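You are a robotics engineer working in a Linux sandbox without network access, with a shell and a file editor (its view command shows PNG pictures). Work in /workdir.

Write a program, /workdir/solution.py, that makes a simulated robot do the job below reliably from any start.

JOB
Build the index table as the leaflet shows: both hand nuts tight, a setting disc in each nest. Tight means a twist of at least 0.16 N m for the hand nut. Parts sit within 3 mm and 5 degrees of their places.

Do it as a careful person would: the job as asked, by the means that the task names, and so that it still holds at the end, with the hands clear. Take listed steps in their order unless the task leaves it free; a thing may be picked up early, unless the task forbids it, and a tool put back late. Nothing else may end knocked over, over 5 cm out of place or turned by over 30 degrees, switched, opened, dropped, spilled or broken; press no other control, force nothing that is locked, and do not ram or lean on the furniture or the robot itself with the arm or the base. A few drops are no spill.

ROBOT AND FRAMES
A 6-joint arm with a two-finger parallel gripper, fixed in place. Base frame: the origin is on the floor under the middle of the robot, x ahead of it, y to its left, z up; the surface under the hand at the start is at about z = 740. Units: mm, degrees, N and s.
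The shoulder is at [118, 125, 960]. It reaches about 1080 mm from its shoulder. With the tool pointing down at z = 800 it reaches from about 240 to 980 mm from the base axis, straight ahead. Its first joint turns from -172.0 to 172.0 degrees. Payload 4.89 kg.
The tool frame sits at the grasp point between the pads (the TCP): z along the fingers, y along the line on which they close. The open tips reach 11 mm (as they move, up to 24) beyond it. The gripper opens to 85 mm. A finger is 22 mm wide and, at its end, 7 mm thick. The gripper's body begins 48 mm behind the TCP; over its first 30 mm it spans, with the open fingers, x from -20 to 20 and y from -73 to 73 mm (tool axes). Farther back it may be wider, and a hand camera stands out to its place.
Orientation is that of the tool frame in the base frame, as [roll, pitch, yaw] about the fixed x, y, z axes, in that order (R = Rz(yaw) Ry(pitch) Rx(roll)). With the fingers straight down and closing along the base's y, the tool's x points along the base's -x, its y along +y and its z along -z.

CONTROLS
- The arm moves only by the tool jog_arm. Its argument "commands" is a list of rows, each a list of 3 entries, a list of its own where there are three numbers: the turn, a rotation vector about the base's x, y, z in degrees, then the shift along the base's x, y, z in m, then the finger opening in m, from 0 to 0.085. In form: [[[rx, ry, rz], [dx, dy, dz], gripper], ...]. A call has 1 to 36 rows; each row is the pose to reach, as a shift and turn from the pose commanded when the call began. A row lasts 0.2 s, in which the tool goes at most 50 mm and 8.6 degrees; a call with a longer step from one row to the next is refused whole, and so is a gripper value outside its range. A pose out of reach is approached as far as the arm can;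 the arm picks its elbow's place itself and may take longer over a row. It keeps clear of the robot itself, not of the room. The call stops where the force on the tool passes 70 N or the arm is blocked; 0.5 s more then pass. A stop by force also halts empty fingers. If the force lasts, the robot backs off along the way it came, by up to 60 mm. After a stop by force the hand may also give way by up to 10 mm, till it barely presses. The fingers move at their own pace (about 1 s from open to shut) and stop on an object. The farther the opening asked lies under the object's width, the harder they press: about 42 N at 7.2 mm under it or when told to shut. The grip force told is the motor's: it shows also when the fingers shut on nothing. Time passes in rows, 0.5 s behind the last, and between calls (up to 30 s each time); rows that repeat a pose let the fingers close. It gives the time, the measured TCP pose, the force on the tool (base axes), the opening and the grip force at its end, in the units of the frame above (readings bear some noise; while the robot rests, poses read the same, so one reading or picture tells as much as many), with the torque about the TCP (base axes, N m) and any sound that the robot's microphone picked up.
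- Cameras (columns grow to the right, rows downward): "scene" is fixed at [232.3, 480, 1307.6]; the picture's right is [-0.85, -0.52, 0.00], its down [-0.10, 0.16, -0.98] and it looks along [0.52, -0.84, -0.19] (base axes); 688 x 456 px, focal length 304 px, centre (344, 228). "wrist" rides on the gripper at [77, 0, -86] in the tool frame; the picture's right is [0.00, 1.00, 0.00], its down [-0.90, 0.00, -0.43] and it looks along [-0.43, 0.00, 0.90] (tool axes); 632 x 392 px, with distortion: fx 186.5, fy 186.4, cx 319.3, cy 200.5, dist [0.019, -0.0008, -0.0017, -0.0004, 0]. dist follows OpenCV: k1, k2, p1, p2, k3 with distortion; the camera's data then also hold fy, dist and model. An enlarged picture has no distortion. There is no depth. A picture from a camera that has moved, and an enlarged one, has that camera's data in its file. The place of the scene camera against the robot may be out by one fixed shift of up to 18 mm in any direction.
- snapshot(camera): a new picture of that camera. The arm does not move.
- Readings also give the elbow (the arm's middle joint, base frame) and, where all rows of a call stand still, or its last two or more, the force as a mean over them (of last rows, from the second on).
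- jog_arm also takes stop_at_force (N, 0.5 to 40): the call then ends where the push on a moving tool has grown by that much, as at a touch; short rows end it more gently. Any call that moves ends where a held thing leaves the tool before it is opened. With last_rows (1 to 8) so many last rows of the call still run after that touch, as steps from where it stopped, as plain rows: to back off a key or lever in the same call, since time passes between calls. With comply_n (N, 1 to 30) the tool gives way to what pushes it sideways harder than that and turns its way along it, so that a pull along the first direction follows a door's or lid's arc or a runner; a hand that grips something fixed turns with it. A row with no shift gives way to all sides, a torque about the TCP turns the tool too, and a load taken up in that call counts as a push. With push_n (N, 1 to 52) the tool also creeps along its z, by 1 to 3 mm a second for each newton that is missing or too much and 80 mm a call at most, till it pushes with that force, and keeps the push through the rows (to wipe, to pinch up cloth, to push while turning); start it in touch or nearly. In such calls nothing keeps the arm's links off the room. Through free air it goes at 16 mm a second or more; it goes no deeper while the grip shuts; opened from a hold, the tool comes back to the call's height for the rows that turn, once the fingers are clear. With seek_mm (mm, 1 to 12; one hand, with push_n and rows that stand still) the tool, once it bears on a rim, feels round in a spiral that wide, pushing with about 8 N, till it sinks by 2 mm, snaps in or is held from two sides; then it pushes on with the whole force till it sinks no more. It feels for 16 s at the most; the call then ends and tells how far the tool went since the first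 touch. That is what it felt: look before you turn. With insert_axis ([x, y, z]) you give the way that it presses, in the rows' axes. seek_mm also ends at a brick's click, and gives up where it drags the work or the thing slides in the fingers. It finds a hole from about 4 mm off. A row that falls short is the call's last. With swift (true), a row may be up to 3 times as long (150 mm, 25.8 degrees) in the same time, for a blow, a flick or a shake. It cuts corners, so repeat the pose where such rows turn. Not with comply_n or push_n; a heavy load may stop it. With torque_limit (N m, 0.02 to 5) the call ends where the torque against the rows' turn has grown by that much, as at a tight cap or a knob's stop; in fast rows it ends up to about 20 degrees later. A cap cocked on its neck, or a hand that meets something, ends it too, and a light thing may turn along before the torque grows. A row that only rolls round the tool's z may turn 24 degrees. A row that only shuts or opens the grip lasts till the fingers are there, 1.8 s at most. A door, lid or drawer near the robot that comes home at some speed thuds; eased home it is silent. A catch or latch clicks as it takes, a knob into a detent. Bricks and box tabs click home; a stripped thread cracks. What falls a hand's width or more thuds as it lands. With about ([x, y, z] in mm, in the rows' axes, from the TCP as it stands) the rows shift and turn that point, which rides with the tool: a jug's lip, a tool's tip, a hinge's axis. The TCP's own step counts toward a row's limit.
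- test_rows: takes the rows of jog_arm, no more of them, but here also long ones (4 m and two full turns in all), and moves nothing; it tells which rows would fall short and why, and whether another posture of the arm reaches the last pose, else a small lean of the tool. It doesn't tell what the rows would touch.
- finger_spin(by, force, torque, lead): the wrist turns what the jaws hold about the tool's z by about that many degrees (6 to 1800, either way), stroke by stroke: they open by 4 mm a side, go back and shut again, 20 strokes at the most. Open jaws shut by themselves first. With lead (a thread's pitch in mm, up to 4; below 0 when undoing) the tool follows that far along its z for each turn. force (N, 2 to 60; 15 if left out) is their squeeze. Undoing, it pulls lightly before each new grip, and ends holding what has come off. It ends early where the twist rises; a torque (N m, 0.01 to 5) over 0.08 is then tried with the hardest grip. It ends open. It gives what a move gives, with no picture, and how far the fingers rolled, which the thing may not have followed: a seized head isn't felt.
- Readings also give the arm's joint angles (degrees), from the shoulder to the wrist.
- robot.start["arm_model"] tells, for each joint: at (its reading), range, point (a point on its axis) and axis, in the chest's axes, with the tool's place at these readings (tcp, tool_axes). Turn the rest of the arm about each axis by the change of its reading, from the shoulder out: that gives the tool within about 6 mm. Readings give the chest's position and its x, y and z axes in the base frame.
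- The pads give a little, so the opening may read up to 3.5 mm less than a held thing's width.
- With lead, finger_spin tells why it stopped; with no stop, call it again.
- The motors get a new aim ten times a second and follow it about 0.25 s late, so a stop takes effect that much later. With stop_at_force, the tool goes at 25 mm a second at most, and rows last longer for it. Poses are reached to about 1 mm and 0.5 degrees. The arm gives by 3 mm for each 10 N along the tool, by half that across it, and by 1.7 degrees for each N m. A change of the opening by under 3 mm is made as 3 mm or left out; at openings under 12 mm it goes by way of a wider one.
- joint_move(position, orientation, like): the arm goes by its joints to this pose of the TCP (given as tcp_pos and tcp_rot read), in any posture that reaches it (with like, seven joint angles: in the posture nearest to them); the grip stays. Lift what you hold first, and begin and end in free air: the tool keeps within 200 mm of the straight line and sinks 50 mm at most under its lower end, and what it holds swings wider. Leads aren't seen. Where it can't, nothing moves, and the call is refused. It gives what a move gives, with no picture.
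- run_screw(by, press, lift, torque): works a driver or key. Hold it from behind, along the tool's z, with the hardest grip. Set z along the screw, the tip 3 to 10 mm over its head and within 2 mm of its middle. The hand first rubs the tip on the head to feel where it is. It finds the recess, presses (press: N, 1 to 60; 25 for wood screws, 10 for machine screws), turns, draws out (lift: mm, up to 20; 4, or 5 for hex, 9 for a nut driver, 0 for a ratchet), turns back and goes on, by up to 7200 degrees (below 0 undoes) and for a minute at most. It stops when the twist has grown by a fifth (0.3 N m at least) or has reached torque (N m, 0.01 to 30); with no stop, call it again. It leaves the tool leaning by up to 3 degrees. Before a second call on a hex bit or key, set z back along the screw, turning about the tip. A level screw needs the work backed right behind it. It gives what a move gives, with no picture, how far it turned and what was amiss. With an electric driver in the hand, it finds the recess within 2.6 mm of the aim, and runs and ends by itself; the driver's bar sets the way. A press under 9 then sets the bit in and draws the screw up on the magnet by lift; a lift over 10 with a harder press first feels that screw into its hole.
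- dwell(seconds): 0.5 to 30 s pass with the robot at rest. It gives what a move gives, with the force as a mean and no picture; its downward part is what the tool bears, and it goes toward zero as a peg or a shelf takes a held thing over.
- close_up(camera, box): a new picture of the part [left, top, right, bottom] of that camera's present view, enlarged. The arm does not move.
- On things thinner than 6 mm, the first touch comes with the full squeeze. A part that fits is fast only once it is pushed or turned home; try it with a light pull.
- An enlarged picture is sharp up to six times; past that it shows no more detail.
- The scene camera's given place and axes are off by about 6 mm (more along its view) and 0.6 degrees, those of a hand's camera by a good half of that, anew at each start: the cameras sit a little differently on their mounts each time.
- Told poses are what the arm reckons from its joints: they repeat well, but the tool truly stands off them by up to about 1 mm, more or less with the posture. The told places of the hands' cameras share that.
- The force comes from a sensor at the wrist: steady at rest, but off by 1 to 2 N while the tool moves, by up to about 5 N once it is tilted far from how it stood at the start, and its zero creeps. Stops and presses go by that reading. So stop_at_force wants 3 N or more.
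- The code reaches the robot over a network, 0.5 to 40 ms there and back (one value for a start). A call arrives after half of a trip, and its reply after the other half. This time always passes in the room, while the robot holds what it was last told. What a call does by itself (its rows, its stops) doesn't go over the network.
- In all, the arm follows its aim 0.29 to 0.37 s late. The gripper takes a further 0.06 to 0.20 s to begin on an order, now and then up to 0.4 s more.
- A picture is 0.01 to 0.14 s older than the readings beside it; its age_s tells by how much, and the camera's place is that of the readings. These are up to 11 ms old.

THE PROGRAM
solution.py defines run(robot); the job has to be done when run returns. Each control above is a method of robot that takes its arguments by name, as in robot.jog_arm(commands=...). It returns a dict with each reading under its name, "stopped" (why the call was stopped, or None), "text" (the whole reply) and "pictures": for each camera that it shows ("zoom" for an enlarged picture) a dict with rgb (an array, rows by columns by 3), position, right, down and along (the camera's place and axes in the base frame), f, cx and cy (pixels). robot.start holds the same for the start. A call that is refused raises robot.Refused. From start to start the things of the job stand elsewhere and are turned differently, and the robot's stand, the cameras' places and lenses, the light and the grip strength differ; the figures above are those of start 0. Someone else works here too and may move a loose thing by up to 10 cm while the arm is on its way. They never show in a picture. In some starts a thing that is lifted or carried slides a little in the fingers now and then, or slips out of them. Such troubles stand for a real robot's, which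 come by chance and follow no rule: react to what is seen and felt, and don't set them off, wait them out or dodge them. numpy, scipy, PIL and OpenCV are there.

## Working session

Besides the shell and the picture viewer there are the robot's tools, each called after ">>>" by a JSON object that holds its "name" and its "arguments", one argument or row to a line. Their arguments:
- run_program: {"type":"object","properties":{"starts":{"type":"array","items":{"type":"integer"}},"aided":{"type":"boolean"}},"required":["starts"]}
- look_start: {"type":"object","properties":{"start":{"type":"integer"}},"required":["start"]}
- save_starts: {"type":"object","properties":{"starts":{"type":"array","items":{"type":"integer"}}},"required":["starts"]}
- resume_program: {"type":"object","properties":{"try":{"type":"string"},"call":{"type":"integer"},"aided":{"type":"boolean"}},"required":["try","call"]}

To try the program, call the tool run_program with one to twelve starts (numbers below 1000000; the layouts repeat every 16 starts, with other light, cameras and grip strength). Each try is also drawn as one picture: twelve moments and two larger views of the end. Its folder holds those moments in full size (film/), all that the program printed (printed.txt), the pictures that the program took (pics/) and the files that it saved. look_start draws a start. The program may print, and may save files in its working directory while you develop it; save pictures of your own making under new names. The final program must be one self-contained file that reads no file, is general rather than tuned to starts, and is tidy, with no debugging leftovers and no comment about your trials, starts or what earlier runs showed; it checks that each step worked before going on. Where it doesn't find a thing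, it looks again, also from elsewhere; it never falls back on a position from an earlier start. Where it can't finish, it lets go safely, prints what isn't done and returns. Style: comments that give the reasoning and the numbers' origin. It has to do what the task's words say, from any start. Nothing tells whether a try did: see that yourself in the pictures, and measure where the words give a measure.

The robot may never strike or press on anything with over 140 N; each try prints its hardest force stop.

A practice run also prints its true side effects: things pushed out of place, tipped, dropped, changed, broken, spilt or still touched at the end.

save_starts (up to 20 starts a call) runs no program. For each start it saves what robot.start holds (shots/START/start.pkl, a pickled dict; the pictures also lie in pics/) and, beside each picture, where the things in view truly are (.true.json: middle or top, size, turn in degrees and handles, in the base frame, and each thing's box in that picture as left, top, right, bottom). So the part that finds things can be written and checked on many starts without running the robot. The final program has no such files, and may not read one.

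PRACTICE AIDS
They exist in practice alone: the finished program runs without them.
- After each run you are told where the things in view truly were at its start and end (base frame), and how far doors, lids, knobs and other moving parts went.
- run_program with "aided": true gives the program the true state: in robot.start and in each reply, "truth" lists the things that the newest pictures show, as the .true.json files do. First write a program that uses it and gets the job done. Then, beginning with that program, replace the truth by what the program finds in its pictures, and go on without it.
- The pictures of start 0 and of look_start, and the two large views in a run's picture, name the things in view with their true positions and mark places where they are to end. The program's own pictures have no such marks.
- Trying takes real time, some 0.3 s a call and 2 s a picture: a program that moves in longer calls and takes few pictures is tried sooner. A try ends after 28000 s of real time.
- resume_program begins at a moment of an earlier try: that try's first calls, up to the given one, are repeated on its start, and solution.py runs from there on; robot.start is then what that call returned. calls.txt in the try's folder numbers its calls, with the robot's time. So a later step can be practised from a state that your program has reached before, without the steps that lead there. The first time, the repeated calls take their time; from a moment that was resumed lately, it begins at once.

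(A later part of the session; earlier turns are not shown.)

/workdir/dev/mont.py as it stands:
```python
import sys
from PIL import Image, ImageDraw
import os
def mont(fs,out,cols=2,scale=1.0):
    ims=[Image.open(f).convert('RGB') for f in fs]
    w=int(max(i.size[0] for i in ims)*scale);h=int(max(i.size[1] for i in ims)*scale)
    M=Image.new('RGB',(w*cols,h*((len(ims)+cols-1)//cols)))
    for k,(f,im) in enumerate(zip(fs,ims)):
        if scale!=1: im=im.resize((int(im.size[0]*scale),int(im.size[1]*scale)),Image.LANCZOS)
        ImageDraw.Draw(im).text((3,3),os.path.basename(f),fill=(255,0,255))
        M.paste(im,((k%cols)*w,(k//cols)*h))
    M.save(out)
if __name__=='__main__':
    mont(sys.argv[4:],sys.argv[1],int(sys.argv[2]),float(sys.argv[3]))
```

```bash
cd /workdir && R=$(ls -d runs/* | tail -1); echo $R; cat $R/printed.txt | cut -c1-175 | grep -v ^pre; python3 dev/mont.py pics/a.png 2 1 $(ls $R/pics/*zoom.png | tail -8 | sed -n '1p;4p;5p;8p')
```

```text
runs/012_start0
grip     t=320.1 p=[714.2, -206.5, 774.9] dp=[ 0.1 -0.2  0.6] dr=[ 0.1  0.2 -0.2] F=[-0.4, 0.8, 2.4] T=[-0.09, 0.05, -0.14] w=35.3 g=42  ['mean force: [0.23, 0.54, 0.17]']
lift     t=322.2 p=[713.8, -206.2, 899.8] dp=[-0.3  0.1 -0.2] dr=[ 0.1  0.1 -0.2] F=[0.2, 0.6, -5.2] T=[-0.1, 0.03, 0.0] w=35.3 g=42  ['mean force: [-0.05, 0.61, -4.87]']
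ins      t=331.6 p=[608.5, -460.3, 832.0] dp=[ 0.1 -0.4  0. ] dr=[-0.1 -0.  -0. ] F=[0.0, 0.5, -2.9] T=[-0.1, 0.01, 0.0] w=35.3 g=41 stopped in row 14: the force on the tool [
   foot at 57.72028076953359
rel      t=332.9 p=[608.5, -460.4, 832.1] dp=[ 0.1 -0.5  0.1] dr=[-0.1 -0.  -0. ] F=[0.2, 0.2, -0.2] T=[-0.03, 0.03, 0.0] w=46.8 g=0  ['mean force: [0.11, 0.34, -0.87]']
grip     t=341.5 p=[777.7, -494.5, 772.8] dp=[ 0.7 -0.5  0.2] dr=[-0.1  0.1 -0.2] F=[0.3, 0.2, 0.3] T=[-0.03, 0.03, 0.01] w=31.9 g=42  ['mean force: [0.31, 0.2, 0.17]']
lift     t=343.5 p=[777.5, -494.1, 899.6] dp=[ 0.5 -0.1 -0.4] dr=[-0.1  0.1 -0.2] F=[0.4, 0.4, -0.7] T=[-0.07, 0.05, 0.01] w=31.9 g=42  ['mean force: [0.15, 0.42, -0.48]']
ins      t=350.2 p=[608.3, -460.2, 865.9] dp=[-0.1 -0.3  0. ] dr=[ 0.2 -0.1 -0.1] F=[-0.1, 1.4, -1.2] T=[-0.04, 0.1, 0.0] w=31.9 g=42 stopped in row 4: the force on the tool  
   foot at 93.32704183910164
s1       t=352.1 p=[608.3, -460.6, 868.1] dp=[-0.1 -0.7  2.7] dr=[-0.1 -0.1  0.2] F=[0.1, 0.5, -0.6] T=[-0.08, 0.0, 0.01] w=31.9 g=42  []
s2       t=354.1 p=[608.1, -460.6, 867.8] dp=[-0.3 -0.7  2.8] dr=[0.2 0.1 0.4] F=[-0.1, 0.1, -0.5] T=[-0.03, -0.01, 0.01] w=31.9 g=42  []
regrip   t=360.4 p=[608.1, -460.3, 867.3] dp=[-0.3 -0.4  2.3] dr=[0.2 0.1 0.2] F=[-2.4, 0.4, 0.3] T=[-0.06, 0.07, 0.0] w=31.7 g=42  ['mean force: [-1.55, 0.51, -0.04]']
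s1       t=362.6 p=[608.0, -459.5, 866.8] dp=[-0.4  0.4  2.3] dr=[-0.1  0.1 -0.1] F=[-2.1, 3.0, -0.5] T=[-0.09, 0.06, 0.04] w=31.7 g=42  []
s2       t=364.5 p=[608.5, -459.8, 866.4] dp=[0.1 0.1 2.4] dr=[0.2 0.1 0.2] F=[-0.8, 0.5, -0.4] T=[-0.08, 0.0, 0.04] w=31.7 g=42  []
regrip   t=370.9 p=[608.1, -460.6, 866.4] dp=[-0.3 -0.7  2.4] dr=[0.1 0.1 0.2] F=[-2.2, 0.3, 0.3] T=[-0.07, 0.11, 0.01] w=31.7 g=42  ['mean force: [-1.42, 0.29, 0.13]']
s1       t=373.1 p=[607.9, -459.5, 866.0] dp=[-0.5  0.4  2.5] dr=[-0.   0.1  0.4] F=[-4.6, 2.0, 0.1] T=[-0.04, 0.02, 0.04] w=31.7 g=42  []
s2       t=375.1 p=[608.8, -459.9, 865.3] dp=[0.4 0.  2.2] dr=[ 0.   0.1 -0. ] F=[0.2, 0.4, -0.4] T=[-0.03, 0.04, 0.04] w=31.7 g=42  []
regrip   t=381.7 p=[608.1, -459.9, 865.2] dp=[-0.3  0.   2.1] dr=[0.2 0.3 0.1] F=[-2.6, 0.3, 0.3] T=[-0.07, 0.04, 0.0] w=31.7 g=42  ['mean force: [-1.67, 0.42, 0.0]']
s1       t=384.1 p=[607.9, -459.7, 864.7] dp=[-0.5  0.2  2.1] dr=[ 0.  -0.1  0.3] F=[-2.7, 3.2, -0.2] T=[-0.14, 0.0, 0.04] w=31.7 g=42  []
s2       t=386.0 p=[608.0, -459.9, 864.5] dp=[-0.4  0.   2.4] dr=[-0.   0.1  0.2] F=[-2.6, 3.2, 0.4] T=[-0.17, -0.01, 0.04] w=31.7 g=42  []
regrip   t=392.5 p=[608.2, -460.9, 864.4] dp=[-0.2 -1.   2.3] dr=[ 0.2  0.3 -0.1] F=[-2.5, 0.4, -0.1] T=[-0.09, 0.07, 0.0] w=31.7 g=42  ['mean force: [-1.58, 0.41, -0.31]']
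s1       t=394.7 p=[607.6, -459.1, 863.9] dp=[-0.8  0.8  2.2] dr=[ 0.1 -0.1  0.3] F=[-4.8, 1.8, 0.6] T=[0.13, 0.07, 0.03] w=31.7 g=42  []
s2       t=396.6 p=[609.0, -459.8, 863.5] dp=[0.6 0.1 2.3] dr=[-0.1 -0.1  0.2] F=[2.4, 1.5, -0.2] T=[-0.09, 0.0, 0.04] w=31.7 g=42  []
regrip   t=402.6 p=[608.1, -460.2, 863.5] dp=[-0.3 -0.3  2.3] dr=[0.1 0.  0.1] F=[-0.6, 0.1, 0.1] T=[-0.06, 0.09, 0.01] w=31.7 g=42  ['mean force: [-0.43, 0.34, -0.01]']
s1       t=405.3 p=[608.0, -459.7, 863.0] dp=[-0.4  0.2  2.3] dr=[ 0.  -0.   0.1] F=[-2.2, 3.2, 0.1] T=[-0.08, 0.03, 0.04] w=31.7 g=42  []
s2       t=407.1 p=[608.5, -460.1, 862.5] dp=[ 0.1 -0.2  2.2] dr=[ 0.2  0.1 -0.3] F=[-2.1, 2.9, -0.5] T=[-0.06, 0.07, 0.03] w=31.7 g=42  []
regrip   t=413.6 p=[608.1, -460.1, 862.4] dp=[-0.3 -0.2  2.1] dr=[0.2 0.  0. ] F=[-1.4, 0.1, -0.1] T=[-0.06, 0.12, 0.0] w=31.7 g=42  ['mean force: [-0.89, 0.23, -0.08]']
s1       t=416.3 p=[608.0, -459.7, 861.9] dp=[-0.4  0.2  2.1] dr=[-0.1 -0.1 -0. ] F=[-2.6, 3.5, 0.0] T=[-0.09, 0.02, 0.04] w=31.7 g=42  []
s2       t=418.2 p=[608.3, -460.1, 861.4] dp=[-0.1 -0.2  2.1] dr=[0.2 0.3 0.1] F=[-2.0, 3.2, 0.0] T=[-0.12, 0.05, 0.03] w=31.7 g=42  []
regrip   t=424.6 p=[608.0, -460.6, 861.5] dp=[-0.4 -0.7  2.2] dr=[0.4 0.1 0.2] F=[-1.9, 0.2, 0.0] T=[-0.03, 0.12, -0.02] w=31.7 g=42  ['mean force: [-0.95, 0.41, -0.27]']
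s1       t=427.3 p=[607.8, -459.4, 861.1] dp=[-0.6  0.5  2.3] dr=[-0.1 -0.1  0.2] F=[-3.2, 3.1, 0.0] T=[-0.07, 0.01, 0.04] w=31.7 g=42  []
s2       t=429.2 p=[608.9, -459.9, 860.6] dp=[0.5 0.  2.2] dr=[0.2 0.2 0.1] F=[-0.7, -0.6, -0.5] T=[-0.05, 0.02, 0.04] w=31.7 g=42  []
regrip   t=435.4 p=[608.1, -460.1, 860.9] dp=[-0.3 -0.2  2.5] dr=[0.3 0.1 0.2] F=[-2.6, 0.2, 0.0] T=[-0.02, 0.07, -0.01] w=31.7 g=41  ['mean force: [-1.45, 0.32, -0.12]']
s1       t=437.7 p=[607.8, -459.7, 860.4] dp=[-0.6  0.2  2.5] dr=[-0.1 -0.3 -0.2] F=[-2.2, 3.2, 2.2] T=[-0.08, 0.06, 0.04] w=31.7 g=42  []
s2       t=439.6 p=[608.4, -459.9, 859.7] dp=[0. 0. 0.] dr=[0. 0. 0.] F=[0.3, 0.6, -0.1] T=[-0.07, 0.04, -0.21] w=31.7 g=42 stopped in row 6: the torque grew by the []
tight    t=440.9 p=[608.4, -459.9, 859.7] dp=[0. 0. 0.] dr=[0.1 0.3 1.5] F=[0.2, 0.2, -0.5] T=[-0.07, 0.05, 0.24] w=31.7 g=42  ['mean force: [0.09, 0.19, -0.61]']
tight    t=442.2 p=[608.4, -459.9, 859.7] dp=[0. 0. 0.] dr=[0.1 0.3 1.3] F=[0.2, -0.1, -0.3] T=[-0.03, 0.04, 0.25] w=31.7 g=42  ['mean force: [0.13, -0.05, -0.2]']
tight    t=443.4 p=[608.4, -459.9, 859.7] dp=[0. 0. 0.] dr=[0.1 0.3 1.4] F=[0.2, 0.1, -0.4] T=[-0.05, 0.04, 0.29] w=31.7 g=42  ['mean force: [0.15, 0.12, -0.3]']
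open     t=444.7 p=[608.4, -459.9, 859.7] dp=[0. 0. 0.] dr=[0.1 0.3 0.9] F=[0.0, 0.3, -0.4] T=[-0.07, 0.0, 0.01] w=44.4 g=0  ['mean force: [0.18, 0.2, -0.35]']
grip     t=457.3 p=[908.9, -84.1, 762.4] dp=[-0.1 -0.1  0.6] dr=[-0.  -0.2  0.7] F=[0.6, 0.7, 2.0] T=[-0.09, 0.05, 0.01] w=56.4 g=40  ['mean force: [-0.07, 0.39, 1.07]']
lift     t=459.4 p=[909.0, -84.1, 899.9] dp=[ 0.  -0.1 -0.1] dr=[-0.  -0.2  0.7] F=[0.0, 0.4, -1.1] T=[-0.07, 0.01, 0.0] w=56.4 g=41  ['mean force: [-0.06, 0.27, -0.73]']
ins      t=470.2 p=[608.4, -512.6, 827.2] dp=[ 0.1 -0.2  0. ] dr=[-0.1 -0.   1.1] F=[0.4, 0.6, 0.8] T=[-0.01, 0.01, 0.01] w=56.4 g=41 stopped in row 6: the force on the tool  
   foot at 65.36479781856849
rel      t=471.5 p=[608.4, -512.6, 827.2] dp=[ 0.1 -0.2  0. ] dr=[-0.1  0.1  1. ] F=[0.2, 0.3, -0.2] T=[-0.06, 0.01, 0.01] w=69.1 g=0  ['mean force: [0.15, 0.29, 0.01]']
grip     t=483.6 p=[179.9, -769.4, 766.9] dp=[ 0.9 -0.4  0.2] dr=[0.2 0.1 1. ] F=[0.0, 0.2, -0.2] T=[-0.03, 0.0, 0.01] w=49.7 g=41  ['mean force: [0.05, 0.16, -0.03]']
lift     t=486.6 p=[179.3, -769.8, 899.7] dp=[ 0.3 -0.8 -0.3] dr=[0.2 0.1 1. ] F=[0.0, 0.2, -0.9] T=[-0.02, 0.0, -0.01] w=49.7 g=40  ['mean force: [-0.01, 0.2, -0.84]']
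ins      t=496.1 p=[609.0, -513.6, 843.3] dp=[ 0.7 -1.2  0. ] dr=[ 0.2 -0.1  1. ] F=[0.4, 0.0, 0.3] T=[-0.06, 0.05, 0.01] w=49.7 g=40 stopped in row 5: the force on the tool  
   foot at 76.60920117795388
rel      t=497.3 p=[609.0, -513.6, 843.3] dp=[ 0.7 -1.2  0. ] dr=[ 0.2 -0.1  1. ] F=[0.2, 0.1, 0.0] T=[-0.01, 0.04, 0.01] w=61.9 g=0  ['mean force: [0.24, 0.1, 0.07]']
grip     t=507.7 p=[905.1, -331.8, 779.5] dp=[-18.9 -11.8   9.6] dr=[-0.2 -0.5 -3.6] F=[0.3, 2.5, 17.4] T=[0.07, 0.2, -0.02] w=0.0 g=32  ['mean force: [0.09, 2.11, 14.04]']
lift     t=508.9 p=[903.8, -332.0, 859.1] dp=[-20.2 -12.    0. ] dr=[-0.3 -0.4 -3.6] F=[-0.2, 0.5, -0.7] T=[-0.08, -0.03, 0.01] w=0.0 g=31 stopped in row 3: the held thing lef
grip     t=517.6 p=[903.9, -332.0, 762.5] dp=[-20.1 -12.    0.7] dr=[-0.2 -0.4 -3.6] F=[0.1, 0.1, -0.1] T=[-0.03, 0.01, 0.02] w=54.5 g=40  ['mean force: [0.06, 0.27, 0.03]']
lift     t=519.5 p=[904.1, -332.1, 899.7] dp=[-19.9 -12.1   0. ] dr=[-0.1 -0.5 -3.5] F=[0.1, 0.4, -0.5] T=[-0.07, 0.0, 0.01] w=0.0 g=22 stopped in row 6: the held thing left t
grip     t=527.6 p=[903.7, -332.1, 764.0] dp=[-20.3 -12.1   2.2] dr=[-0.1 -0.5 -3.5] F=[-0.3, 0.8, 4.4] T=[-0.04, 0.08, -0.01] w=0.0 g=31  ['mean force: [-0.16, 0.66, 2.41]']
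lift     t=529.6 p=[903.6, -332.3, 899.9] dp=[-20.4 -12.3  -0.1] dr=[-0.1 -0.5 -3.5] F=[0.1, 0.5, -0.3] T=[-0.09, 0.01, -0.01] w=0.0 g=31  ['mean force: [-0.49, 0.62, 0.19]']
Traceback (most recent call last):
  File "solution.py", line 81, in run
    o=pick(a,n,170,57,2); a.go(n+[930]);  a.go(P+[930]); put(a,P,b+180 if k==0 else b+360,o,72,60,57,f=8); see()
                                                         ~~~^^^^^^^^^^^^^^^^^^^^^^^^^^^^^^^^^^^^^^^^^^^^^
  File "solution.py", line 51, in put
    a.go(xy+[T+ztop+off+5],tag='pre')
             ~~~~~~^~~~
TypeError: unsupported operand type(s) for +: 'float' and 'NoneType'
```

View /workdir/pics/a.png

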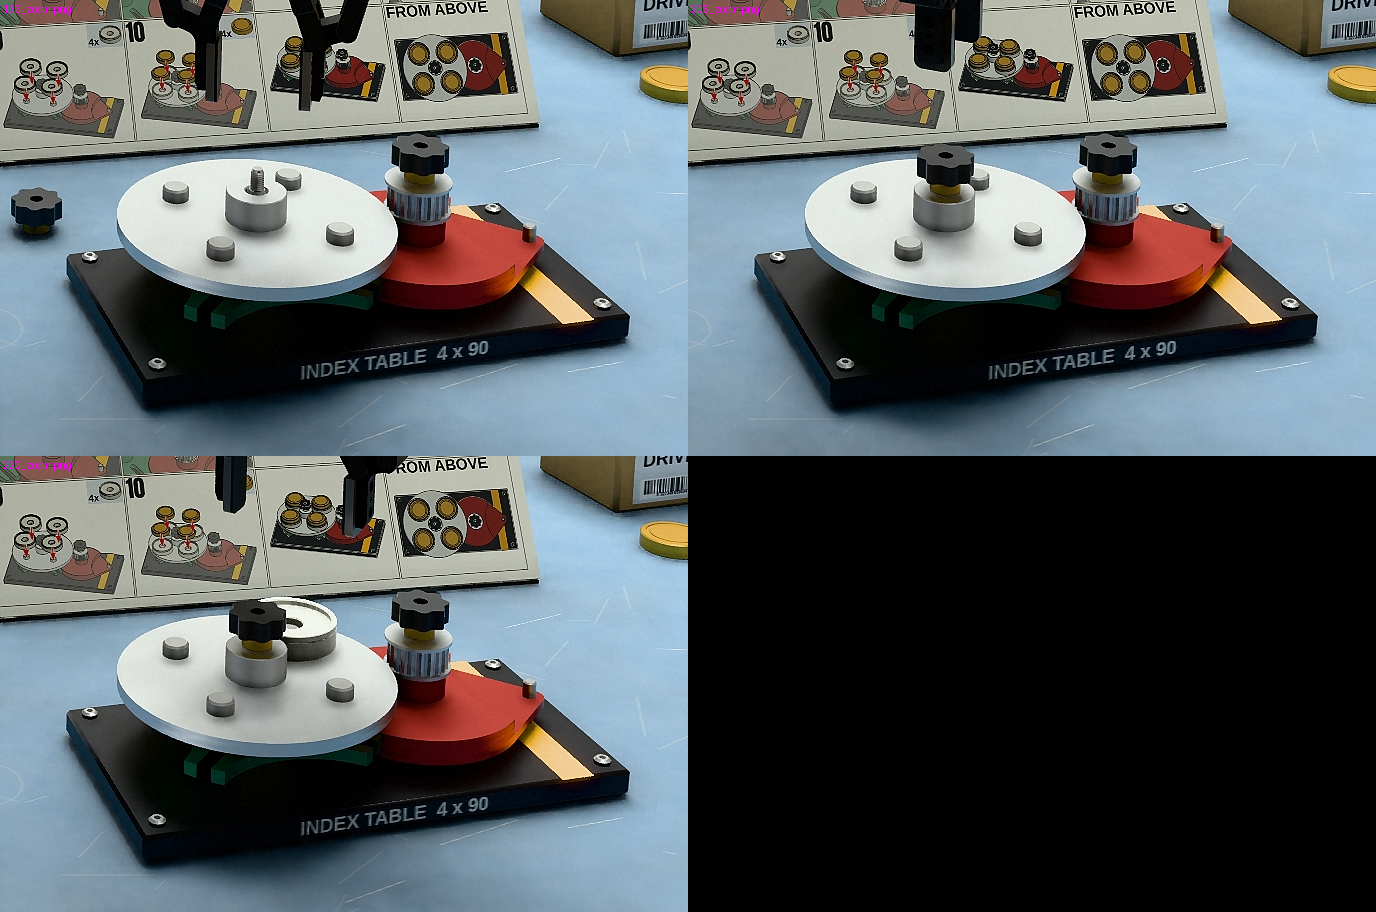

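```bash
cd /workdir; ls; ls runs; ls dev; cat dev/mv2.py; cat dev/cam.py
```

```text
dev
pics
runs
shots
solution.py
start0
002_start0
003_start0
004_start0
005_start0
006_start0
007_start0
008_start0
009_start0
010_start0
011_start0
012_start0
ba0.py
ba1.py
cam.py
mont.py
mv.py
mv2.py
orth.py
x0.npy
import numpy as np
from scipy.spatial.transform import Rotation as Rot
def Rof(r): return Rot.from_euler('xyz', r['tcp_rot'], degrees=True).as_matrix()
def down(yaw, tilt=0.0):
    a=np.radians(yaw); x=np.array([np.cos(a),np.sin(a),0]); z=np.array([0,0,-1.0]); y=np.cross(z,x)
    return np.c_[x,y,z]@Rot.from_euler('y',tilt,degrees=True).as_matrix()
def tip(w): return 11+(np.sqrt(57.15**2-(37.2-(85-w)/2)**2)-43.3)*13/13.6
class Arm:
    def __init__(s,robot):
        s.robot=robot; s.r=robot.start; s.grip=0.085; s.sync()
    def sync(s): s.cp=s.p; s.cR=s.R
    @property
    def p(s): return np.array(s.r['tcp_pos'])
    @property
    def R(s): return Rof(s.r)
    def log(s,tag):
        r=s.r; print('%-8s t=%5.1f p=%s dp=%s dr=%s F=%s T=%s w=%.1f g=%.0f %s'%(tag,r['time_s'],r['tcp_pos'],np.round(s.p-s.cp,1),np.round(Rot.from_matrix(s.R@s.cR.T).as_rotvec(degrees=True),1),r['contact_force'],r['wrist_torque'],r['gripper_width'],r['grasp_force'],(r['stopped'] or '')[:40]),
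          [l for l in r['text'].split('\n') if not l.startswith(('time_s','tcp_','contact_f','wrist_t','gripper_w','grasp_f','joint','elbow','chest','stopped'))])
    def go(s,p=None,R=None,grip=None,step=40,astep=8,hold=1,tag='',**kw):
        if grip is not None: s.grip=grip/1000
        R=s.cR if R is None else R
        p=s.cp if p is None else np.array(p,float)
        d=p-s.cp; rv=Rot.from_matrix(R@s.cR.T).as_rotvec(degrees=True)
        n=int(max(1,np.ceil(np.linalg.norm(d)/step),np.ceil(np.linalg.norm(rv)/astep)))
        rows=[[list(rv*i/n),list(d*i/n/1000),s.grip] for i in range(1,n+1)]
        rows+=[rows[-1]]*hold
        s.r=s.robot.jog_arm(commands=rows,**kw)
        if s.r['stopped'] and np.linalg.norm(d)>1:
            f=(s.p-s.cp)@d/(d@d); s.cp=s.cp+f*d; s.cR=Rot.from_rotvec(rv*f,degrees=True).as_matrix()@s.cR
        elif s.r['stopped']: s.sync()
        else: s.cp=p; s.cR=R
        if tag: s.log(tag)
        if 'push_n' in kw or 'comply_n' in kw: s.cp=s.p
        return s.r
def zoom(robot,cam,pic,P,half):
    c=np.array([pic['right'],pic['down'],pic['along']])@(np.array(P)-pic['position'])
    u=c[0]/c[2]*pic['f']+pic['cx']; v=c[1]/c[2]*pic['f']+pic['cy']
    return robot.close_up(camera=cam,box=[u-half,v-half*0.62,u+half,v+half*0.62])
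import numpy as np, cv2, json, pickle
from PIL import Image
class Cam:
    def __init__(s,p):
        s.rgb=p.get('rgb'); s.pos=np.array(p['position'],float)
        R=np.array([p['right'],p['down'],p['along']],float)
        u,_,vt=np.linalg.svd(R); s.R=u@vt
        s.K=np.array([[p['f'],0,p['cx']],[0,p.get('fy',p['f']),p['cy']],[0,0,1]],float)
        s.dist=np.array(p.get('dist',np.zeros(5)),float)
    def project(s,P):
        P=np.asarray(P,float); sh=P.shape[:-1]
        c=(P.reshape(-1,3)-s.pos)@s.R.T
        x=c[:,0]/c[:,2]; y=c[:,1]/c[:,2]; r2=x*x+y*y
        k1,k2,p1,p2,k3=s.dist
        d=1+k1*r2+k2*r2*r2+k3*r2**3
        xd=x*d+2*p1*x*y+p2*(r2+2*x*x); yd=y*d+p1*(r2+2*y*y)+2*p2*x*y
        return np.stack([s.K[0,0]*xd+s.K[0,2],s.K[1,1]*yd+s.K[1,2]],-1).reshape(sh+(2,))
    def ray(s,uv):
        uv=np.asarray(uv,float).reshape(-1,1,2)
        n=cv2.undistortPoints(uv,s.K,s.dist).reshape(-1,2)
        return np.c_[n,np.ones(len(n))]@s.R
    def on_z(s,uv,z):
        d=s.ray(uv); return s.pos+d*((z-s.pos[2])/d[:,2])[:,None]
def load(path):
    p=json.load(open(path+'.json')); p['rgb']=np.array(Image.open(path+'.png').convert('RGB')); return Cam(p)
def triang(cams,uvs):
    A=np.zeros((3,3));b=np.zeros(3)
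    for c,uv in zip(cams,uvs):
        d=c.ray(uv)[0]; d/=np.linalg.norm(d); M=np.eye(3)-np.outer(d,d); A+=M; b+=M@c.pos
    return np.linalg.solve(A,b)
def ortho(c,ctr,half,res,z):
    n=int(2*half/res); g=(np.arange(n)-n/2+.5)*res
    X,Y=np.meshgrid(ctr[0]+g,ctr[1]-g)
    uv=c.project(np.stack([X,Y,np.full_like(X,z)],-1)).astype(np.float32)
    return cv2.remap(c.rgb,uv[...,0],uv[...,1],cv2.INTER_LINEAR)
```

```bash
cd /workdir; cat solution.py; cat shots/0/pics/*wrist*.true.json | head -c 5000
```

```text
import numpy as np
from scipy.spatial.transform import Rotation as Rot
def Rof(r): return Rot.from_euler('xyz', r['tcp_rot'], degrees=True).as_matrix()
def down(yaw, tilt=0.0):
    a=np.radians(yaw); x=np.array([np.cos(a),np.sin(a),0]); z=np.array([0,0,-1.0]); y=np.cross(z,x)
    return np.c_[x,y,z]@Rot.from_euler('y',tilt,degrees=True).as_matrix()
def tip(w): return 11+(np.sqrt(57.15**2-(37.2-(85-w)/2)**2)-43.3)*13/13.6
class Arm:
    def __init__(s,robot):
        s.robot=robot; s.r=robot.start; s.grip=0.085; s.sync()
    def sync(s): s.cp=s.p; s.cR=s.R
    @property
    def p(s): return np.array(s.r['tcp_pos'])
    @property
    def R(s): return Rof(s.r)
    def log(s,tag):
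        r=s.r; print('%-8s t=%5.1f p=%s dp=%s dr=%s F=%s T=%s w=%.1f g=%.0f %s'%(tag,r['time_s'],r['tcp_pos'],np.round(s.p-s.cp,1),np.round(Rot.from_matrix(s.R@s.cR.T).as_rotvec(degrees=True),1),r['contact_force'],r['wrist_torque'],r['gripper_width'],r['grasp_force'],(r['stopped'] or '')[:40]),
          [l for l in r['text'].split('\n') if not l.startswith(('time_s','tcp_','contact_f','wrist_t','gripper_w','grasp_f','joint','elbow','chest','stopped'))])
    def go(s,p=None,R=None,grip=None,step=40,astep=8,hold=1,tag='',**kw):
        if grip is not None: s.grip=grip/1000
        R=s.cR if R is None else R
        p=s.cp if p is None else np.array(p,float)
        d=p-s.cp; rv=Rot.from_matrix(R@s.cR.T).as_rotvec(degrees=True)
        n=int(max(1,np.ceil(np.linalg.norm(d)/step),np.ceil(np.linalg.norm(rv)/astep)))
        rows=[[list(rv*i/n),list(d*i/n/1000),s.grip] for i in range(1,n+1)]
        rows+=[rows[-1]]*hold
        s.r=s.robot.jog_arm(commands=rows,**kw)
        if s.r['stopped'] and np.linalg.norm(d)>1:
            f=(s.p-s.cp)@d/(d@d); s.cp=s.cp+f*d; s.cR=Rot.from_rotvec(rv*f,degrees=True).as_matrix()@s.cR
        elif s.r['stopped']: s.sync()
        else: s.cp=p; s.cR=R
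        if tag: s.log(tag)
        if 'push_n' in kw or 'comply_n' in kw: s.cp=s.p
        return s.r
def zoom(robot,cam,pic,P,half):
    c=np.array([pic['right'],pic['down'],pic['along']])@(np.array(P)-pic['position'])
    u=c[0]/c[2]*pic['f']+pic['cx']; v=c[1]/c[2]*pic['f']+pic['cy']
    return robot.close_up(camera=cam,box=[u-half,v-half*0.62,u+half,v+half*0.62])
T=740.3
S=[608.43,-459.9]; D=[533.94,-534.09]; BY=-135.1
def pick(a,xy,yaw,w,tipz):
  for k in range(3):
    z=T+tipz+tip(w)
    a.go(list(a.cp[:2])+[900]); a.go(xy+[900],down(yaw),grip=min(85,w+20))
    a.go(xy+[z+12]); a.go(xy+[z],stop_at_force=6,step=5)
    a.go(grip=0,hold=0,tag='grip')
    a.go(xy+[900],hold=3,tag='lift')
    if a.r['gripper_width']>w-5: return z-T
def put(a,xy,yaw,off,ztop,zseat,w,f=8,release=True):
    a.go(xy+[900],down(yaw))
    a.go(xy+[T+ztop+off+5],tag='pre')
    a.go(xy+[T+zseat+off],stop_at_force=f,step=4,tag='ins'); print('   foot at',a.p[2]-off-T)
    if release:
        a.go(grip=w+12,hold=0,tag='rel'); a.go(xy+[900])

SC={'position': np.array([ 232.3,  480. , 1307.6]), 'right': np.array([-0.8512, -0.5248,  0.    ]), 'down': np.array([-0.0971,  0.1575, -0.9827]), 'along': np.array([ 0.5158, -0.8365, -0.1851]), 'f': 303.6, 'cx': 344.0, 'cy': 228.0}
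def spin(a,**kw):
    a.r=a.robot.finger_spin(**kw); a.sync(); a.grip=a.r['gripper_width']/1000; a.log('spin'); print({k:v for k,v in a.r.items() if k not in('text','pictures','joint angles','elbow','chest axes','chest position')})

def run(robot):
    a=Arm(robot); a.grip=0.048
    def see(): zoom(robot,'scene',SC,[570,-497,790],58)
    a.go(D+[930])
    o=pick(a,[714.1,-206.3],135,35,11); a.go([714,-206,930]); a.go(S+[930]); put(a,S,135+BY+17+90,o,97,52,35,f=8); see()
    o=pick(a,[777,-494],-157+22.5+270,32,9)
    put(a,S,270,o,97,85,32,f=4,release=False); see()
    for k in range(11):
        a.go(S+[a.cp[2]-0.47],down(135),astep=23,hold=0,tag='s1',torque_limit=0.1)
        if a.r['stopped']: break
        a.go(S+[a.cp[2]-0.47],down(0),astep=23,hold=0,tag='s2',torque_limit=0.1)
        if a.r['stopped']: break
        a.go(grip=44,hold=0); a.go(R=down(135),astep=23,hold=0); a.go(R=down(270),astep=23,hold=0); a.go(grip=0,hold=0,tag='regrip')
    see()
    y=np.degrees(np.arctan2(a.R[1,0],a.R[0,0]))
    for k in range(1,8):
        a.go(R=down(y-2*k),hold=2,tag='tight')
        if abs(a.r['wrist_torque'][2])>0.28: break
    a.go(grip=44,hold=0,tag='open'); a.go(S+[930]); see()
    for k,(n,d) in enumerate([([909,-84],[179,-769]),([924,-320],[205,-879])]):
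        b=BY+45-90*k; P=list(np.array(S)+52.5*np.array([np.cos(np.radians(b)),np.sin(np.radians(b))]))
        o=pick(a,n,170,57,2); a.go(n+[930]);  a.go(P+[930]); put(a,P,b+180 if k==0 else b+360,o,72,60,57,f=8); see()
        o=pick(a,d,135,50,5.5); a.go(d+[930]);  a.go(P+[930]); put(a,P,b+180 if k==0 else b+360,o,80,72,50,f=8); see()
{"time_s": 0.0, "things": [{"name": "bed plate", "centre": [569.0, -499.0, 788.0], "size": [300.0, 150.0, 97.0], "yaw": -135.0, "tilt": 0, "foot_top_z": [740.0, 837.0], "box": [26, 28, 214, 200]}, {"name": "short bush", "centre": [418.0, -468.0, 745.0], "size": [26.0, 25.0, 10.0], "yaw": -4.0, "tilt": 0, "foot_top_z": [740.0, 750.0], "box": [98, 26, 122, 48]}, {"name": "tall bush", "centre": [525.0, -370.0, 748.0], "size": [26.0, 25.0, 16.0], "yaw": 145.0, "tilt": 0, "foot_top_z": [740.0, 756.0], "box": [177, 100, 196, 114]}, {"name": "driver wheel", "centre": [278.0, -668.0, 759.0], "size": [144.0, 122.0, 39.0], "yaw": -130.0, "tilt": 0, "foot_top_z": [740.0, 779.0]}, {"name": "star wheel", "centre": [420.0, -814.0, 755.0], "size": [121.0, 121.0, 31.0], "yaw": -38.0, "tilt": 0, "foot_top_z": [740.0, 771.0]}, {"name": "toothed pulley", "centre": [619.0, -663.0, 750.0], "size": [40.0, 40.0, 20.0], "yaw": -164.0, "tilt": 0, "foot_top_z": [740.0, 760.0], "box": [45, 143, 79, 164]}, {"name": "dial plate", "centre": [714.0, -206.0, 753.0], "size": [164.0, 164.0, 26.0], "yaw": -17.0, "tilt": 0, "foot_top_z": [740.0, 766.0], "box": [244, 159, 311, 221]}, {"name": "disc nest", "centre": [924.0, -320.0, 748.0], "size": [57.0, 57.0, 16.0], "yaw": -65.0, "tilt": 0, "foot_top_z": [740.0, 756.0], "box": [250, 254, 257, 267]}, {"name": "setting disc", "centre": [179.0, -769.0, 746.0], "size": [50.0, 50.0, 12.0], "yaw": 38.0, "tilt": 0, "foot_top_z": [740.0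, 752.0]}, {"name": "disc nest", "centre": [909.0, -84.0, 748.0], "size": [57.0, 57.0, 16.0], "yaw": -22.0, "tilt": 0, "foot_top_z": [740.0, 756.0], "box": [316, 244, 335, 263]}, {"name": "setting disc", "centre": [461.0, -954.0, 746.0], "size": [50.0, 50.0, 12.0], "yaw": 161.0, "tilt": 0, "foot_top_z": [740.0, 752.0]}, {"name": "disc nest", "centre": [949.0, -184.0, 748.0], "size": [57.0, 57.0, 16.0], "yaw": -151.0, "tilt": 0, "foot_top_z": [740.0, 756.0], "box": [283, 255, 302, 273]}, {"name": "setting disc", "centre": [205.0, -879.0, 746.0], "size": [50.0, 50.0, 12.0], "yaw": -129.0, "tilt": 0, "foot_top_z": [740.0, 752.0]}, {"name": "disc nest", "centre": [937.0, -499.0, 748.0], "size": [57.0, 57.0, 16.0], "yaw": -10.0, "tilt": 0, "foot_top_z": [740.0, 756.0], "box": [175, 252, 198, 271]}, {"name": "setting disc", "centre": [361.0, -943.0, 746.0], "size": [50.0, 50.0, 12.0], "yaw": 30.0, "tilt": 0, "foot_top_z": [740.0, 752.0]}, {"name": "hand nut", "centre": [459.0, -420.0, 750.0], "size": [33.0, 33.0, 21.0], "yaw": 65.0, "tilt": 0, "foot_top_z": [740.0, 761.0], "box": [130, 53, 157, 77]}]}
```

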